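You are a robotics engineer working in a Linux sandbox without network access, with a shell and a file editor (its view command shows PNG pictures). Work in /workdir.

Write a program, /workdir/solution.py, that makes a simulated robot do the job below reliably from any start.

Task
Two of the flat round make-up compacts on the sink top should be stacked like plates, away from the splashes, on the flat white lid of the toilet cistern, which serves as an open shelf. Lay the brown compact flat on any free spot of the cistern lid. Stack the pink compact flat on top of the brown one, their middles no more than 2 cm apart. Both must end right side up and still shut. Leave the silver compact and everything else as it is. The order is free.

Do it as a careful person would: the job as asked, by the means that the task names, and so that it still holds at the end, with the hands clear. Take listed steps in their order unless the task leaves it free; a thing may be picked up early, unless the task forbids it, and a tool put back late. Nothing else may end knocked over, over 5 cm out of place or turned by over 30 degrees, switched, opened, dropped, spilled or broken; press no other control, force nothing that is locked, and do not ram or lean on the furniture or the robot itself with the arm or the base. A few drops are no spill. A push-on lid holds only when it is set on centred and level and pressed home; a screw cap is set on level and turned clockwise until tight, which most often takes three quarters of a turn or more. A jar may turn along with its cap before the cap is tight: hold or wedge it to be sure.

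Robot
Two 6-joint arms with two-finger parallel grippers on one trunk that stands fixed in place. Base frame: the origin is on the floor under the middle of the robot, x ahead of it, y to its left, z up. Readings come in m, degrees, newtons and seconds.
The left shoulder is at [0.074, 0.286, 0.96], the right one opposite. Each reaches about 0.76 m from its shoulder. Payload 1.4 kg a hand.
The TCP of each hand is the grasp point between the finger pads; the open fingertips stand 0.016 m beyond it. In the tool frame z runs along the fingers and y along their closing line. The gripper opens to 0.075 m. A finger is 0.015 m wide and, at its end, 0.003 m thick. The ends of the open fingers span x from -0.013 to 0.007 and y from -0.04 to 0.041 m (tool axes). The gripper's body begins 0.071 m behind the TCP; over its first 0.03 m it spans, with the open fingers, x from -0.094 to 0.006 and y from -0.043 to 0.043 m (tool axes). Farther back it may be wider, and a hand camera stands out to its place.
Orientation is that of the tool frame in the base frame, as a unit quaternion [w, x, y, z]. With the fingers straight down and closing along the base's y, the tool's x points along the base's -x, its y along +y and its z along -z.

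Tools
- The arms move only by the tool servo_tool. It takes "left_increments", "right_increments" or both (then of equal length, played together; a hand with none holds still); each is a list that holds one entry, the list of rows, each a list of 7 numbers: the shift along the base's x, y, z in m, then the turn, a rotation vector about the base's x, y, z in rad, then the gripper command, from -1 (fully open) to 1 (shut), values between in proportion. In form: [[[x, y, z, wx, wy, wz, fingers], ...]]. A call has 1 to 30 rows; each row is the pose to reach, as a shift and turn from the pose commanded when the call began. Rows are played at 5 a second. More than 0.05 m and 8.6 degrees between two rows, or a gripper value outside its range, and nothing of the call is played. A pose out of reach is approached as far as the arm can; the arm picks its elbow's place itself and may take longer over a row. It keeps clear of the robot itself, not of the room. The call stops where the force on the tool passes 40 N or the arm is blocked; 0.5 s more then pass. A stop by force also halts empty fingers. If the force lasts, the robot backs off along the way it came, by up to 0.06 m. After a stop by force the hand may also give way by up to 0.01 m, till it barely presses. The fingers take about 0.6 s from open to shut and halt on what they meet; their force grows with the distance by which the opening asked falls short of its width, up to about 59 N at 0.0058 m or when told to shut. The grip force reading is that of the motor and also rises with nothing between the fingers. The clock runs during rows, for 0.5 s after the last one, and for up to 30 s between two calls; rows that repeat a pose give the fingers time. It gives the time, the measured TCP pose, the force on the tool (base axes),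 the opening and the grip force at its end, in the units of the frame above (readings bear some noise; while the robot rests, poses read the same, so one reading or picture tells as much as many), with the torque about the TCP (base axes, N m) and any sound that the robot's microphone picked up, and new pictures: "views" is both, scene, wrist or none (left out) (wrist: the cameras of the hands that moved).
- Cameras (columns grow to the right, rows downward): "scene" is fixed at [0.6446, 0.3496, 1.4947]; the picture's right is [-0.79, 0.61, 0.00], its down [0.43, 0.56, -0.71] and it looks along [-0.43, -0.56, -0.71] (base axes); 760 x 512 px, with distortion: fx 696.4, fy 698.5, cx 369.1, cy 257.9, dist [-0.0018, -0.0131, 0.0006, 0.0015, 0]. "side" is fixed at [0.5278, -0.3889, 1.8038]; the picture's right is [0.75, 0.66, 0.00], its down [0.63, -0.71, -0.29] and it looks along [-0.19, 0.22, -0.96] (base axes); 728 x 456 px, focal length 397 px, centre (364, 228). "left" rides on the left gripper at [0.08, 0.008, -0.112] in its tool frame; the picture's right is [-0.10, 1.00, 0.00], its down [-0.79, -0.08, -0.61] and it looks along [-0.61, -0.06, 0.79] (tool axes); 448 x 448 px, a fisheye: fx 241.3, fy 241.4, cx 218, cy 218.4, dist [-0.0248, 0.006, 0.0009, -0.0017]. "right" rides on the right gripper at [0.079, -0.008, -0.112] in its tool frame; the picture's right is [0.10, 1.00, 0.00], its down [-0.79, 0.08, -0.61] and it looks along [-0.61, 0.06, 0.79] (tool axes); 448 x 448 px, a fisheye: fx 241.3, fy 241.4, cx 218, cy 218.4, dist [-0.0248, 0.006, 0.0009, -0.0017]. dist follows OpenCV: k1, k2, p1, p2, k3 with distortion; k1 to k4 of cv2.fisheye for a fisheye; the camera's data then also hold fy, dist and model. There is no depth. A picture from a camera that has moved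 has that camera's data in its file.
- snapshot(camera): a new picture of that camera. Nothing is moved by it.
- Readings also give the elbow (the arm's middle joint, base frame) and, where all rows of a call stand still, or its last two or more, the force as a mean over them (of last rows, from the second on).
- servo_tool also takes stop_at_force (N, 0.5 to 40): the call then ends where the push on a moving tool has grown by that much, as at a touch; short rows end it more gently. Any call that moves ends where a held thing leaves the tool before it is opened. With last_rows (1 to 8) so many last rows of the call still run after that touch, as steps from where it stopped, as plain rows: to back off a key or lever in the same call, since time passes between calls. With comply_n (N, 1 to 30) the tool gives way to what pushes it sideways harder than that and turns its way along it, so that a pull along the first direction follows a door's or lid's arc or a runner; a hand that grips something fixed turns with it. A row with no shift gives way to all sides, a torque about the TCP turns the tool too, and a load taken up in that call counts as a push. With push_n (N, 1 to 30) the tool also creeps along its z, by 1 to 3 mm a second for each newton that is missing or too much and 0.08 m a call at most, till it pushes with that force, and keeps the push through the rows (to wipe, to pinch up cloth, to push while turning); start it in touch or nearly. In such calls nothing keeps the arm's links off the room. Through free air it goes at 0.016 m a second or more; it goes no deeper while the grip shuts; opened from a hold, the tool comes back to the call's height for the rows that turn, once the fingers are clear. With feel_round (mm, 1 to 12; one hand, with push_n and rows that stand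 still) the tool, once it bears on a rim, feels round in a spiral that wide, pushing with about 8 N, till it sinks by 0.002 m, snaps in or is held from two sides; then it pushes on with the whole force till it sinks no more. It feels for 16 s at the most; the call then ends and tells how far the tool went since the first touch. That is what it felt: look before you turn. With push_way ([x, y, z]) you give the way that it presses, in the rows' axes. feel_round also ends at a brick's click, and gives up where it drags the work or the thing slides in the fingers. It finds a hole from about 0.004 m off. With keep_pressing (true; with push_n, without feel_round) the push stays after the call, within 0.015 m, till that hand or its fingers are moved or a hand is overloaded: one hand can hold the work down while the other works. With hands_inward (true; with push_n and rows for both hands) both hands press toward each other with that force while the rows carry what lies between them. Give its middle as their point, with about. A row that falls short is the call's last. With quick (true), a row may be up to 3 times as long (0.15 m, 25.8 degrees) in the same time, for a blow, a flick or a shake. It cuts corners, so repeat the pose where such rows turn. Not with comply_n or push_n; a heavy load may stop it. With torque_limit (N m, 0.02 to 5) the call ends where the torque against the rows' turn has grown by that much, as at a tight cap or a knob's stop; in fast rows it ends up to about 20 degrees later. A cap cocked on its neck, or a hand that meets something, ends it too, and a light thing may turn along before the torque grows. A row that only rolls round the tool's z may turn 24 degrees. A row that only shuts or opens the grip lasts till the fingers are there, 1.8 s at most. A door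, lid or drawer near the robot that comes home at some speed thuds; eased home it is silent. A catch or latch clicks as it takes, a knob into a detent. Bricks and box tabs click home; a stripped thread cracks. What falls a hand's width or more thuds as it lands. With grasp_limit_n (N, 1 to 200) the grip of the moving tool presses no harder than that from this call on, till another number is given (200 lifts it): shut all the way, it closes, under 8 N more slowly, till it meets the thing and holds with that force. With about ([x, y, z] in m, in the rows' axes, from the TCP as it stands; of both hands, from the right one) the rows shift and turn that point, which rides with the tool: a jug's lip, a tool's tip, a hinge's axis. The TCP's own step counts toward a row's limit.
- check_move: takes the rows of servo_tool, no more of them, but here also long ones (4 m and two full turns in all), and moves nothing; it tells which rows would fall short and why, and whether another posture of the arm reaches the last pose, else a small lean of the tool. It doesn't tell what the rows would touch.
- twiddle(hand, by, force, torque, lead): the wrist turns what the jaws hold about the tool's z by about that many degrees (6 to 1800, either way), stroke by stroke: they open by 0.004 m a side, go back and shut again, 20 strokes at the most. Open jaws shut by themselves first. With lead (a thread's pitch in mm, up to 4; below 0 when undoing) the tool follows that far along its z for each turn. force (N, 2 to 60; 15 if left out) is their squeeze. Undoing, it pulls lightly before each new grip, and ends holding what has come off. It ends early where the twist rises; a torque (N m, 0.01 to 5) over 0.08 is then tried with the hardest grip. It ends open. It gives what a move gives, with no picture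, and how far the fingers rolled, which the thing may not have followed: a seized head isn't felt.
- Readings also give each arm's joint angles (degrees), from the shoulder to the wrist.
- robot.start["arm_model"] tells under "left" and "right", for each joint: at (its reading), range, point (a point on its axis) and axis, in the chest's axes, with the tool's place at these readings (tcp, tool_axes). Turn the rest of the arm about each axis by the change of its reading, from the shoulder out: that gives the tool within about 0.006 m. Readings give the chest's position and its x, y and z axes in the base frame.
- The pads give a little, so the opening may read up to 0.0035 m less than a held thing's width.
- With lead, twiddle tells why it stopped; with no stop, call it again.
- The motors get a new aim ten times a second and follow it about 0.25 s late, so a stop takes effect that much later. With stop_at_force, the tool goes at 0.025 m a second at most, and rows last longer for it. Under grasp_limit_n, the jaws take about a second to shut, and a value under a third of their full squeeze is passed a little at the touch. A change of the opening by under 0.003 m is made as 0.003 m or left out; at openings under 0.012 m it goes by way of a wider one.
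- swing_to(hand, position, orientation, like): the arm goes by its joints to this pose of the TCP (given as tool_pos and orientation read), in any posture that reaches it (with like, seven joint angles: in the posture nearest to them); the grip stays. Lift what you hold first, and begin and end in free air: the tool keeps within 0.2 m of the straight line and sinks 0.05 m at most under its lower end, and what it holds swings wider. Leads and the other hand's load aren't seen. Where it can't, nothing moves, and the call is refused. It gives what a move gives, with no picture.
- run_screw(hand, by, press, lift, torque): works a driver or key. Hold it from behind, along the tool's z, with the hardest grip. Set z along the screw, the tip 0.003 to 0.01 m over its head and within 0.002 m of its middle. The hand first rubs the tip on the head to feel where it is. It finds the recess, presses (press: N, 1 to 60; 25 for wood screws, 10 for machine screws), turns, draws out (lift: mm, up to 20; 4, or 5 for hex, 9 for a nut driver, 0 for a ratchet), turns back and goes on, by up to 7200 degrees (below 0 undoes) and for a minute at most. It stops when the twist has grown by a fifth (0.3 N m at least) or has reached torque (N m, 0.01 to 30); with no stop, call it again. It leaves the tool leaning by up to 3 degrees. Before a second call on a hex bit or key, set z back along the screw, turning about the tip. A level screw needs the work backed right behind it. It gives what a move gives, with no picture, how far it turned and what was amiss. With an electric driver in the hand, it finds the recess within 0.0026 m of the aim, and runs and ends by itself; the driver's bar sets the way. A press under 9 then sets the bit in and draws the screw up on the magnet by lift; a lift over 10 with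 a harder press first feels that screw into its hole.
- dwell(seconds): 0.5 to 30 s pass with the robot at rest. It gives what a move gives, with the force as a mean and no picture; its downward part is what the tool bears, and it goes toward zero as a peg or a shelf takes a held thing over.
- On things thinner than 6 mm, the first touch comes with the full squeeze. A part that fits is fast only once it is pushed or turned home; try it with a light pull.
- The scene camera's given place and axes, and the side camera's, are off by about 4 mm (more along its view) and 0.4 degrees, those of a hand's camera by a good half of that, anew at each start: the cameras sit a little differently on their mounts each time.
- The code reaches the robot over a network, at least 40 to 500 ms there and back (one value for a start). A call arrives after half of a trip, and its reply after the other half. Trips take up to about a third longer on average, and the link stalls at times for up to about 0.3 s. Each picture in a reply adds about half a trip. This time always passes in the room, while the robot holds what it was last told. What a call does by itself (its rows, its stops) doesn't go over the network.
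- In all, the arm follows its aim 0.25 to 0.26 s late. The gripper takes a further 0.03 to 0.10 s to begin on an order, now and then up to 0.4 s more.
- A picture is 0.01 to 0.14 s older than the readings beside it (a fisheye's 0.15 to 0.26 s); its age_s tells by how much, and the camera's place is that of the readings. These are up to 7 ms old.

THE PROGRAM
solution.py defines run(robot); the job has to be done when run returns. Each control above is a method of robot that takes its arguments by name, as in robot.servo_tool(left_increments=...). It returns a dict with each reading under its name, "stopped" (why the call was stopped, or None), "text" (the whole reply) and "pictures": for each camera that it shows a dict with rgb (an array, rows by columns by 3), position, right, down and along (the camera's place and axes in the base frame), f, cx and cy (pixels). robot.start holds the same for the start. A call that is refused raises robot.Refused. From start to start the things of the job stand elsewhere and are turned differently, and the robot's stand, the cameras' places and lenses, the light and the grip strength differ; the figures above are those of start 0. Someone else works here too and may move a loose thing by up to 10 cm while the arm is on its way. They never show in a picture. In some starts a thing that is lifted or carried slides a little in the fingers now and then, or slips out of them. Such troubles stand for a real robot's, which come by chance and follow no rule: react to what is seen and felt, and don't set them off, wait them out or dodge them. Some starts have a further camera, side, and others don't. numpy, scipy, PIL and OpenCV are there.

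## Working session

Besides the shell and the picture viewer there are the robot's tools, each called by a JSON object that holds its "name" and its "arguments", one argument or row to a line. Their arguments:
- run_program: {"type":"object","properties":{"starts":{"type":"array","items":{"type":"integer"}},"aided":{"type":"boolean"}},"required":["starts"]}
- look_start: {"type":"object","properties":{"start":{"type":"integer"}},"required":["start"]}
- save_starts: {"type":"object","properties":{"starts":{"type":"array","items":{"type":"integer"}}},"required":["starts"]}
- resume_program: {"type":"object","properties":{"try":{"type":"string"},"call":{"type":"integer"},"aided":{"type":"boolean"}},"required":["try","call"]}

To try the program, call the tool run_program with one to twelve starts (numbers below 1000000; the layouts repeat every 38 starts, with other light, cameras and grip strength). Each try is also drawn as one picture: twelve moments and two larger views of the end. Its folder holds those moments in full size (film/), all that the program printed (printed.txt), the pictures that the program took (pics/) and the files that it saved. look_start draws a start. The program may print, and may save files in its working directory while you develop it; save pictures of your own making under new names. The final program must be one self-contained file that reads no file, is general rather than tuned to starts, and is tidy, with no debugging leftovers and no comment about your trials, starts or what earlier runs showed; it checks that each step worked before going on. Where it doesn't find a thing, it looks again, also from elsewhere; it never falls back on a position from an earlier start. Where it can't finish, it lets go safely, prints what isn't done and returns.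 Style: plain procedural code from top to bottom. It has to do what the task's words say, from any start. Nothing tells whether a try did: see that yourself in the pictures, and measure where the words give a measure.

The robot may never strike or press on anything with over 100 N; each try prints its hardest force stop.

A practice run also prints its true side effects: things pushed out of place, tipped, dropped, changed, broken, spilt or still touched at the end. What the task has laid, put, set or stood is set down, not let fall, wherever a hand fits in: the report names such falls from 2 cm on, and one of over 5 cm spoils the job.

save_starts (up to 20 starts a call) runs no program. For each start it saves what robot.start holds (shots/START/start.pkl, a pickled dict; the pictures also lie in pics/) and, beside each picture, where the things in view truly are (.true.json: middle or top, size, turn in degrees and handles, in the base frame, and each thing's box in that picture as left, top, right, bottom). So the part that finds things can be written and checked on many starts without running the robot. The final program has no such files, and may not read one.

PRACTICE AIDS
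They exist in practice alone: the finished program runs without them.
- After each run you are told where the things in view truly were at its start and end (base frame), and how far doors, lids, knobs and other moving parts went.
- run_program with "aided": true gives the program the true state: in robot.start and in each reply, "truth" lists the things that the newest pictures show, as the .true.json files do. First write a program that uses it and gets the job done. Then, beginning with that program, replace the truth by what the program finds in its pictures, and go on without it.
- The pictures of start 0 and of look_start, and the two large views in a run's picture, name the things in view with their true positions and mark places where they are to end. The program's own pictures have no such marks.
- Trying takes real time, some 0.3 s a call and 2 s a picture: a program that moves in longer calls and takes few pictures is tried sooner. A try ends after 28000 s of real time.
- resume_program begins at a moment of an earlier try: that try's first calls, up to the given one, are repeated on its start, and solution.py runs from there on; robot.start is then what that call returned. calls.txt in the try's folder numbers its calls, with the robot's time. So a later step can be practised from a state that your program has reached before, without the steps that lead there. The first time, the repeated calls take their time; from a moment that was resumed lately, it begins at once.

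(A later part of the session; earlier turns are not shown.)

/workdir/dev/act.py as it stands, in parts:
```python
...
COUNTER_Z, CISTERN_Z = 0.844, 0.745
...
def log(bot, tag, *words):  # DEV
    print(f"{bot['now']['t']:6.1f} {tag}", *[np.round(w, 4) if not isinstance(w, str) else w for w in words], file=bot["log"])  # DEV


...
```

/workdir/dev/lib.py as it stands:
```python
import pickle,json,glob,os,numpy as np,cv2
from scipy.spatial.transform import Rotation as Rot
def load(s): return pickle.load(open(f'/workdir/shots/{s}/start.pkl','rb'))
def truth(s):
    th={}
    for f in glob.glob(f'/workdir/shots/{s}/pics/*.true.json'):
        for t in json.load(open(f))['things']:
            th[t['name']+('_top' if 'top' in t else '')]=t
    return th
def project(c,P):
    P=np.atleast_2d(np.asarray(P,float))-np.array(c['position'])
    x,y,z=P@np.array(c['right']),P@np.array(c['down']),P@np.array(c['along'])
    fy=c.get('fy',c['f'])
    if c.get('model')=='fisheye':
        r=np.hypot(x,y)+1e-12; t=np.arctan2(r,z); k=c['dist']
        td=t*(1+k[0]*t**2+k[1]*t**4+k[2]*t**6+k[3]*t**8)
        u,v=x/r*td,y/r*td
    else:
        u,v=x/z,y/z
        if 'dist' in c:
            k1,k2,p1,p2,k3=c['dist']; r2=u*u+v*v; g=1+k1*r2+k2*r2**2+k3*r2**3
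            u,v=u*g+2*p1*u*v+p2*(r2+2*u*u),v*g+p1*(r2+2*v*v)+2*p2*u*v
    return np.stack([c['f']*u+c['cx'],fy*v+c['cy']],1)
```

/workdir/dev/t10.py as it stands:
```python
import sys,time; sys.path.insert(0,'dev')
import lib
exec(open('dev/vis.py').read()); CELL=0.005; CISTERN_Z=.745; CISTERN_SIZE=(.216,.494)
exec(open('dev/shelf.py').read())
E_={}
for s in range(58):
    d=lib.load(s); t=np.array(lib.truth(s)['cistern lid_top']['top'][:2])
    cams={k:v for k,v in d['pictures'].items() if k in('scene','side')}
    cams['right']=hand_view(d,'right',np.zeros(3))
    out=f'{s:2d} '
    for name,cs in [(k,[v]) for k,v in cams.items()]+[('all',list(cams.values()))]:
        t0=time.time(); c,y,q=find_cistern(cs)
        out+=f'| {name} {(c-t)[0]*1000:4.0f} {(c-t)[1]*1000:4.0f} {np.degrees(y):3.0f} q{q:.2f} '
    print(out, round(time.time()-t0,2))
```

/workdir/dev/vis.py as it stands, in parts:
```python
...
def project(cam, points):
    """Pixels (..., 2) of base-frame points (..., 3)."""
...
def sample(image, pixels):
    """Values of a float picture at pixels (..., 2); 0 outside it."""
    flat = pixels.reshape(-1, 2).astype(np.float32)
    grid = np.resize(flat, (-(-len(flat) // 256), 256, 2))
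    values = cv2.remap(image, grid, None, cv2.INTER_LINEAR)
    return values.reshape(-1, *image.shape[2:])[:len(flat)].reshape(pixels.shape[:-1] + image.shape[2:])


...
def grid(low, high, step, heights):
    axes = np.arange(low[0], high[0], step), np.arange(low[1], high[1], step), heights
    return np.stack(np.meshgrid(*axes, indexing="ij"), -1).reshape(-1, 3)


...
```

View /tmp/m.png

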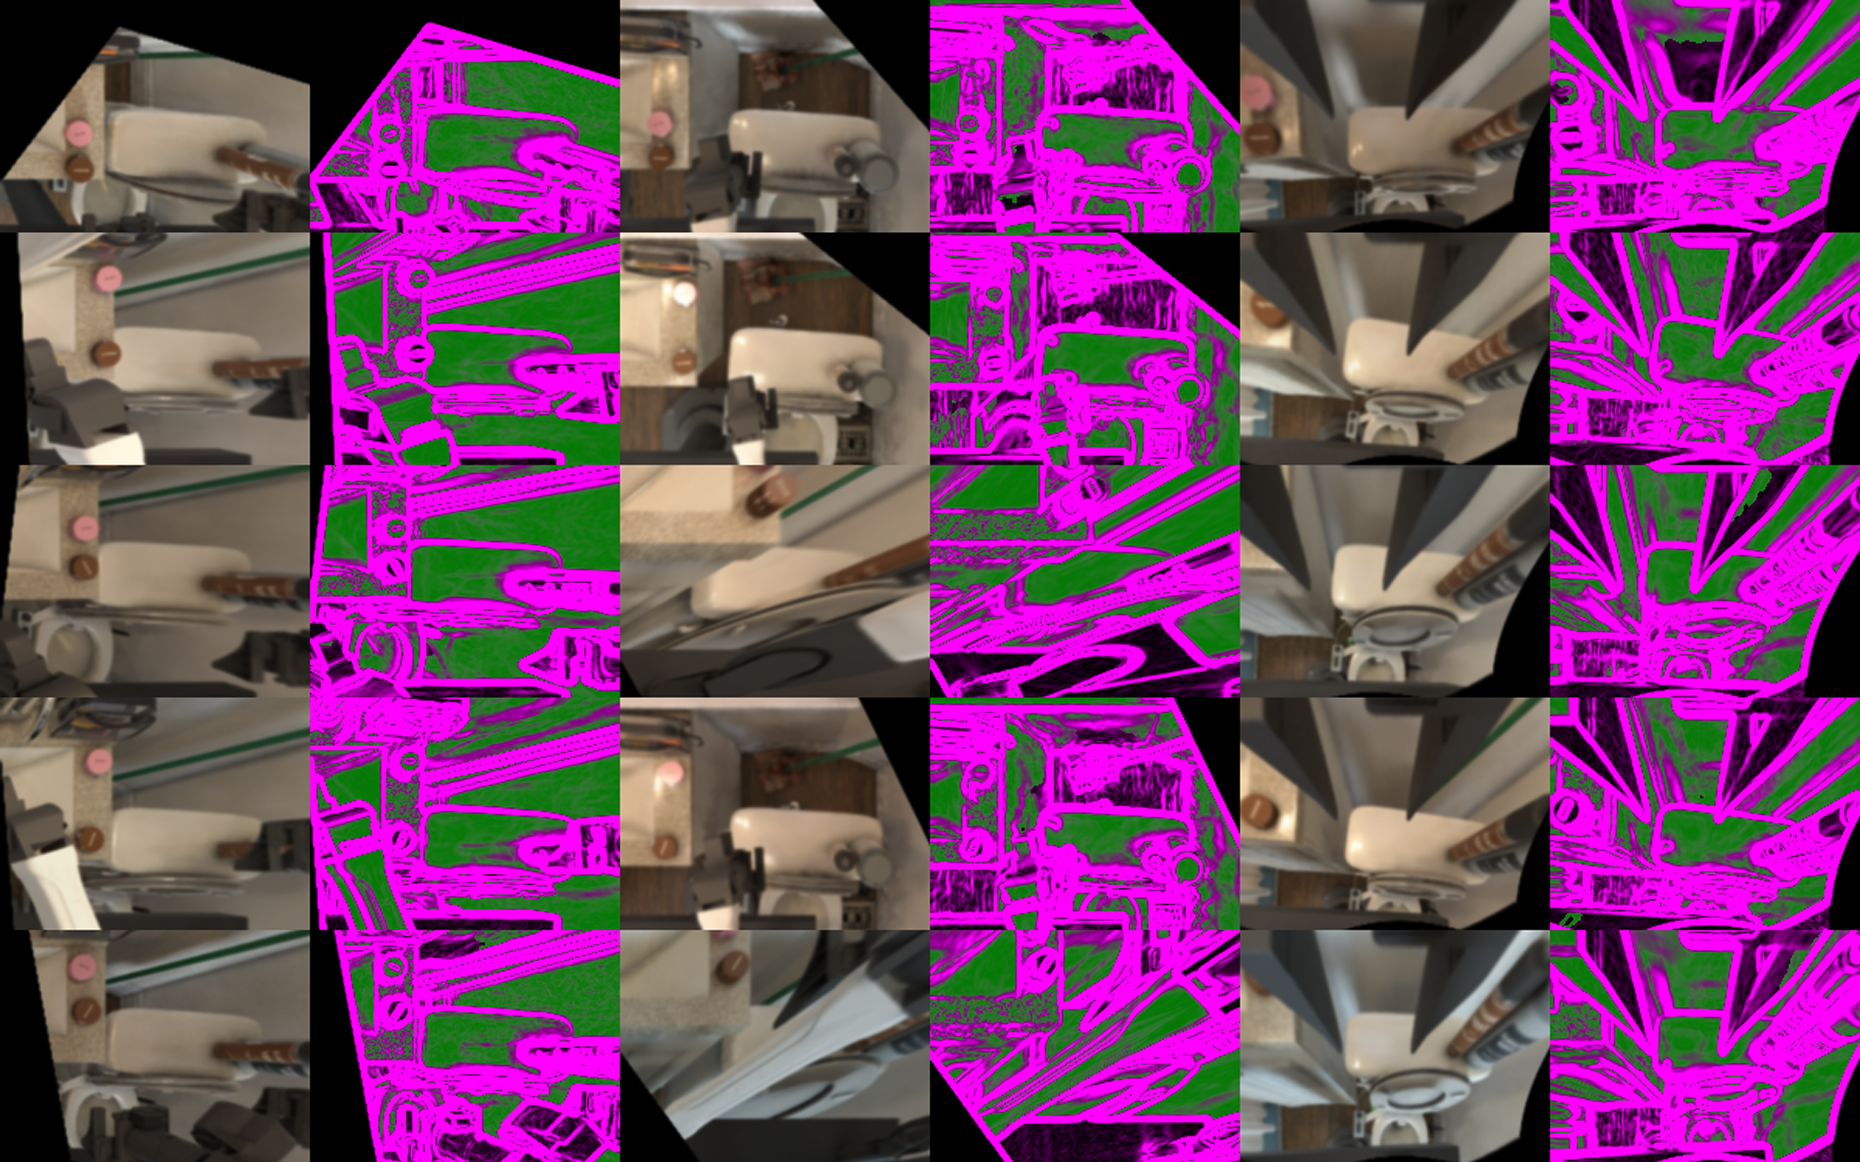

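```bash
cd /workdir && cat > dev/shelf.py <<'E'


def top_view(cam, height):
    """The picture laid flat on a level plane, as logarithms; a fourth layer tells where the fingers don't hide it."""
    pixels = project(cam, grid((0.0, -1.0), (1.0, 0.2), CELL, [height])).reshape(round(1.0 / CELL), -1, 2)
    picture = cv2.GaussianBlur(cam["rgb"].astype(np.float32), (0, 0), 1.0)
    logs = cv2.GaussianBlur(np.log(sample(picture, pixels) + 8.0), (0, 0), 0.6)
    shown = 1 - sample(cam["fingers"], pixels) if "fingers" in cam else np.ones(logs.shape[:2], np.float32)
    return np.dstack([logs, cv2.erode(shown, np.ones((3, 3)))])


def at(view, places):
    """Values of a top view at places (..., 2)."""
    return sample(view, (places - [0.0, -1.0])[..., ::-1] / CELL)


def lid_scores(view, ends, yaw):
    """For each place (n, 2), how well the cistern lid would fit the top view with the middle of its left end there."""
    turn = np.array([[np.cos(yaw), np.sin(yaw)], [-np.sin(yaw), np.cos(yaw)]])
    inside = at(view, ends[:, None] + grid((-0.06, -0.25), (0.09, -0.02), 0.028, [0])[:, :2] @ turn)
    shown = inside[..., 3]
    colour = (inside[..., :3] * shown[..., None]).sum(1, keepdims=True) / (shown.sum(1)[:, None, None] + 1e-6)
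    even = np.clip(2 - np.abs(inside[..., :3] - colour).max(2) / 0.12, 0, 1)
    score = ((even * shown).sum(1) / np.maximum(shown.sum(1), 36)) ** 3 * (colour.min((1, 2)) > 4.3)
    half, run = CISTERN_WIDTH / 2, np.linspace(0, 1, 12)[:, None]
    for first, last, out, gap, floor in (((half, -0.05), (half, -0.28), (1, 0), 0.008, 0.1),
                                         ((-0.07, 0.0), (0.07, 0.0), (0, 1), 0.008, 0.1),
                                         ((-half, -0.04), (-half, -0.2), (-1, 0), 0.016, 0.5)):
        line = np.array(first) + run * np.subtract(last, first)
        deep, inner, outer = (at(view, ends[:, None] + (line + s * np.array(out)) @ turn) for s in (-0.025, -gap, gap))
        step = (inner - outer)[..., :3]
        edge = np.clip(np.maximum(step.mean(2), 0.4 * np.abs(step).max(2)) / 0.2, 0, 1)
        edge *= np.clip(2 - np.abs(deep[..., :3] - colour).max(2) / 0.2, 0, 1)
        shown = deep[..., 3] * outer[..., 3]
        score *= floor + (1 - floor) * (edge * shown).sum(1) / np.maximum(shown.sum(1), 7)
    return score


def find_cistern(cams):
    """The middle of the cistern lid's left end, the heading of its short side, and how well it fits."""
    ends = grid((0.2, -0.4), (0.7, 0.1), 0.01, [0])[:, :2]
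    yaws = np.radians(np.arange(-16, 17, 4))
    total = 0
    for cam in cams:
        view = top_view(cam, CISTERN_Z - 0.01)
        scores = np.stack([lid_scores(view, ends, yaw).reshape(50, 50) for yaw in yaws], -1).astype(np.float32)
        if "fingers" in cam:
            scores = (scores + 2 * cv2.dilate(scores, np.ones((5, 5)))) / 3
        total = total + scores
    cell, k = np.unravel_index(total.argmax(), (2500, len(yaws)))
    return ends[cell], yaws[k], total.max()
E
sed -i 's/CISTERN_SIZE=(.216,.494)/CISTERN_WIDTH=.216/; s/\[.top.\]\[:2\])/["top"][:2])+[.017,.246]/' dev/t10.py; python3 dev/t10.py
```

```text
 0 | scene    9   -5  -4 q0.97 | side   19   -5  -8 q0.26 | right  -11    5   8 q0.69 | all    9   -5  -4 q1.70  0.88
 1 | scene   -1   -5  -4 q0.93 | side    9    5  -4 q1.00 | right  -31   15   4 q0.76 | all   -1   -5  -4 q2.39  0.88
 2 | scene    9  -15  -4 q0.59 | side    9   -5  -4 q0.65 | right   49   15 -12 q0.89 | all    9   -5  -4 q1.60  0.82
 3 | scene  -91   -5  -4 q0.04 | side  -91  245  16 q0.01 | right  -21   15   4 q0.70 | all  -21   15   4 q0.71  0.86
 4 | scene   19   -5  -8 q0.51 | side   -1    5   0 q0.98 | right   -1    5   4 q0.67 | all   -1    5   0 q1.95  0.83
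 5 | scene    9   -5  -4 q1.00 | side    9   -5  -4 q0.96 | right  -11    5  -8 q0.76 | all   -1    5  -4 q2.36  0.87
 6 | scene   -1  -15   0 q0.83 | side   -1    5  -4 q0.15 | right   -1    5   0 q0.78 | all   -1  -15   0 q1.50  0.86
 7 | scene   -1    5  -4 q1.00 | side    9  -15  -8 q0.64 | right    9   15  -4 q0.89 | all   -1    5  -4 q2.38  0.87
 8 | scene   19  -15  -8 q0.92 | side   -1    5   0 q0.83 | right  -11   15   0 q0.81 | all   -1   -5   0 q2.43  0.94
 9 | scene   89 -245  16 q0.06 | side   -1   -5   0 q0.99 | right    9   25   8 q0.76 | all   -1    5   0 q1.33  0.88
10 | scene   -1    5   0 q0.92 | side  199  135   0 q0.12 | right  -41   -5   4 q0.54 | all   -1   -5  -4 q1.17  0.86
11 | scene  -11   -5   0 q0.75 | side    9  -55  -4 q0.21 | right  -11    5   4 q0.72 | all    9   -5  -4 q1.40  0.82
12 | scene   -1   -5  -4 q0.92 | side   -1   -5   0 q0.90 | right  -11   15   4 q0.77 | all   -1   -5  -4 q2.32  0.84
13 | scene   -1   -5  -4 q0.97 | side   59  -85 -16 q0.20 | right  -31  -15   4 q0.79 | all  -21   -5   0 q1.61  0.84
14 | scene   -1   -5  -4 q1.00 | side    9 -105  -8 q0.25 | right   49   15  -8 q0.80 | all   -1   -5  -4 q1.21  0.86
15 | scene   -1   -5  -4 q0.98 | side  209  -25  -8 q0.08 | right    9   15   0 q0.90 | all   -1   -5  -4 q1.64  0.84
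16 | scene    9    5  -4 q0.99 | side   -1  -55   4 q0.13 | right  -21   -5   4 q0.73 | all   -1    5  -4 q1.64  0.85
17 | scene   -1   -5   0 q1.00 | side  -11    5   0 q0.97 | right  -11   -5   8 q0.76 | all   -1   -5   0 q2.56  0.83
18 | scene   -1  -15  -4 q0.95 | side  -11    5   0 q0.94 | right  -31  -15  -4 q0.57 | all  -11   -5   0 q1.88  0.82
19 | scene    9  -15  -4 q0.73 | side   -1 -155   0 q0.06 | right    9   -5   0 q0.78 | all    9  -15  -4 q1.34  0.83
20 | scene    9   -5  -4 q0.74 | side    9 -105  -4 q0.13 | right  -21    5   4 q0.65 | all    9   -5  -4 q1.36  0.8
21 | scene   -1  -35   0 q0.55 | side  -11   -5   0 q0.85 | right    9    5   0 q0.93 | all   -1  -15  -4 q1.77  0.84
22 | scene   -1   -5   0 q0.97 | side    9   -5  -4 q0.75 | right  -11  -15   0 q0.53 | all   -1   -5   0 q2.20  0.83
23 | scene    9  -35  -4 q0.79 | side  199  -15  12 q0.12 | right  -21    5   4 q0.79 | all    9  -25  -4 q1.06  0.87
24 | scene  -21   -5   0 q0.97 | side    9   -5  -4 q0.48 | right    9   15   4 q0.90 | all   -1   -5  -4 q1.70  0.84
25 | scene    9    5  -4 q0.85 | side  -11  -65   0 q0.39 | right   29    5  -4 q0.89 | all    9    5  -4 q1.56  0.86
26 | scene   -1   -5  -4 q0.87 | side  -11  -65   0 q0.59 | right  -21    5   4 q0.84 | all   -1   -5  -4 q1.52  0.86
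27 | scene   -1  -15  -4 q1.00 | side  229  145   4 q0.10 | right  -21   -5   0 q0.75 | all  -21  -15   0 q1.65  0.84
28 | scene   -1   -5  -4 q0.84 | side  -11 -145   0 q0.08 | right  -11   -5   8 q0.74 | all   -1   -5  -4 q1.42  0.86
29 | scene   -1   -5  -4 q1.00 | side   -1    5  -4 q0.85 | right   -1   15   8 q0.45 | all   -1   -5  -4 q1.98  0.86
30 | scene   -1    5  -4 q0.98 | side   19  -95  -8 q0.21 | right   -1    5  -4 q0.78 | all   -1    5  -4 q1.76  0.83
31 | scene    9   -5  -4 q0.87 | side   39 -235  12 q0.11 | right  -11    5   0 q0.61 | all    9   -5  -4 q1.35  0.83
32 | scene    9  -15  -4 q0.69 | side    9    5  -4 q0.50 | right   -1   -5   0 q0.73 | all    9   -5  -4 q1.59  0.88
33 | scene   -1    5  -4 q0.91 | side  -11   35   0 q0.33 | right  -21  -15   8 q0.61 | all   -1   -5  -4 q1.72  0.88
34 | scene    9    5  -4 q0.98 | side    9    5  -4 q0.82 | right   -1    5   4 q0.76 | all    9    5  -4 q2.48  0.86
35 | scene   19   -5  -8 q0.97 | side    9   15  -4 q0.14 | right  -11   -5  -4 q0.86 | all    9   -5  -4 q1.64  0.86
36 | scene   -1   -5  -4 q0.99 | side  279 -215  16 q0.06 | right  -11  -15   4 q0.84 | all   -1   -5  -4 q1.76  0.88
37 | scene  -11   -5  -4 q0.73 | side  -11 -135   0 q0.10 | right  -11    5   8 q0.78 | all  -21   -5   0 q1.16  0.89
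38 | scene    9   -5  -4 q0.55 | side   29  -85 -12 q0.35 | right   -1    5   0 q0.77 | all    9   -5  -4 q1.26  0.83
39 | scene   -1  -25  -4 q0.89 | side   -1    5  -4 q0.86 | right  -41    5  12 q0.40 | all   -1  -15  -4 q1.72  0.86
40 | scene    9   -5  -4 q1.00 | side    9    5  -4 q0.68 | right   49   15 -12 q0.96 | all    9    5  -4 q2.34  0.85
41 | scene   19   -5  -4 q0.96 | side   19 -115  -8 q0.18 | right  -21    5   4 q0.72 | all  -11    5   4 q1.47  0.83
42 | scene   -1  -25  -4 q0.93 | side    9   -5  -4 q0.82 | right    9  -15   0 q0.52 | all   -1  -15  -4 q1.92  0.87
43 | scene    9   25  -8 q0.84 | side   19  -65  -8 q0.38 | right  -21    5   0 q0.73 | all  -11    5  -4 q1.45  0.91
44 | scene   -1   -5  -4 q0.92 | side   -1    5   0 q0.93 | right   19   -5  -8 q0.62 | all    9   -5  -4 q2.39  0.87
45 | scene    9   -5  -4 q0.90 | side   -1   -5  -4 q0.87 | right  -21    5   8 q0.81 | all  -11   -5   0 q2.24  0.88
46 | scene    9   -5  -4 q0.89 | side   -1  -85  -4 q0.60 | right   -1   15  -4 q0.70 | all   -1    5  -4 q1.51  0.87
47 | scene   -1  -15  -4 q0.88 | side   19 -135  -8 q0.04 | right   19    5   0 q0.65 | all   -1  -15  -4 q1.07  0.89
48 | scene    9   -5  -4 q0.66 | side  -21   35   4 q0.34 | right  -21  -15  -4 q0.46 | all  -21    5   4 q1.05  0.89
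49 | scene   -1   -5   0 q0.97 | side  299  115   8 q0.09 | right    9    5  -4 q0.87 | all    9   -5  -4 q1.76  0.86
50 | scene   -1  -25  -4 q0.82 | side    9    5  -4 q0.50 | right    9    5   0 q0.97 | all    9    5  -4 q1.84  0.87
51 | scene    9  -15  -4 q0.41 | side   79  105  16 q0.05 | right  -11  -15  -4 q0.82 | all    9  -15  -4 q0.98  0.84
52 | scene   -1    5   0 q0.98 | side   -1   -5   0 q1.00 | right   29   25   4 q0.82 | all    9    5  -4 q2.34  0.86
53 | scene   -1   -5  -4 q0.77 | side   -1 -105  -4 q0.43 | right   -1   15   0 q0.66 | all   -1   -5  -4 q1.25  0.87
54 | scene   -1  -15  -4 q0.95 | side   -1 -115  -4 q0.28 | right  -31   -5   8 q0.84 | all   -1  -15  -4 q1.67  0.9
55 | scene   19    5  -4 q1.00 | side    9    5  -4 q0.57 | right  -11   15   4 q0.69 | all    9    5  -4 q1.86  0.85
56 | scene  -11   -5   0 q0.99 | side   19  -35  -8 q0.06 | right  -21   -5  -8 q0.63 | all  -11   -5   0 q1.38  0.87
57 | scene    9  -15  -4 q0.88 | side  299  115   4 q0.04 | right    9    5   0 q0.88 | all   -1  -15   0 q1.57  0.87
```

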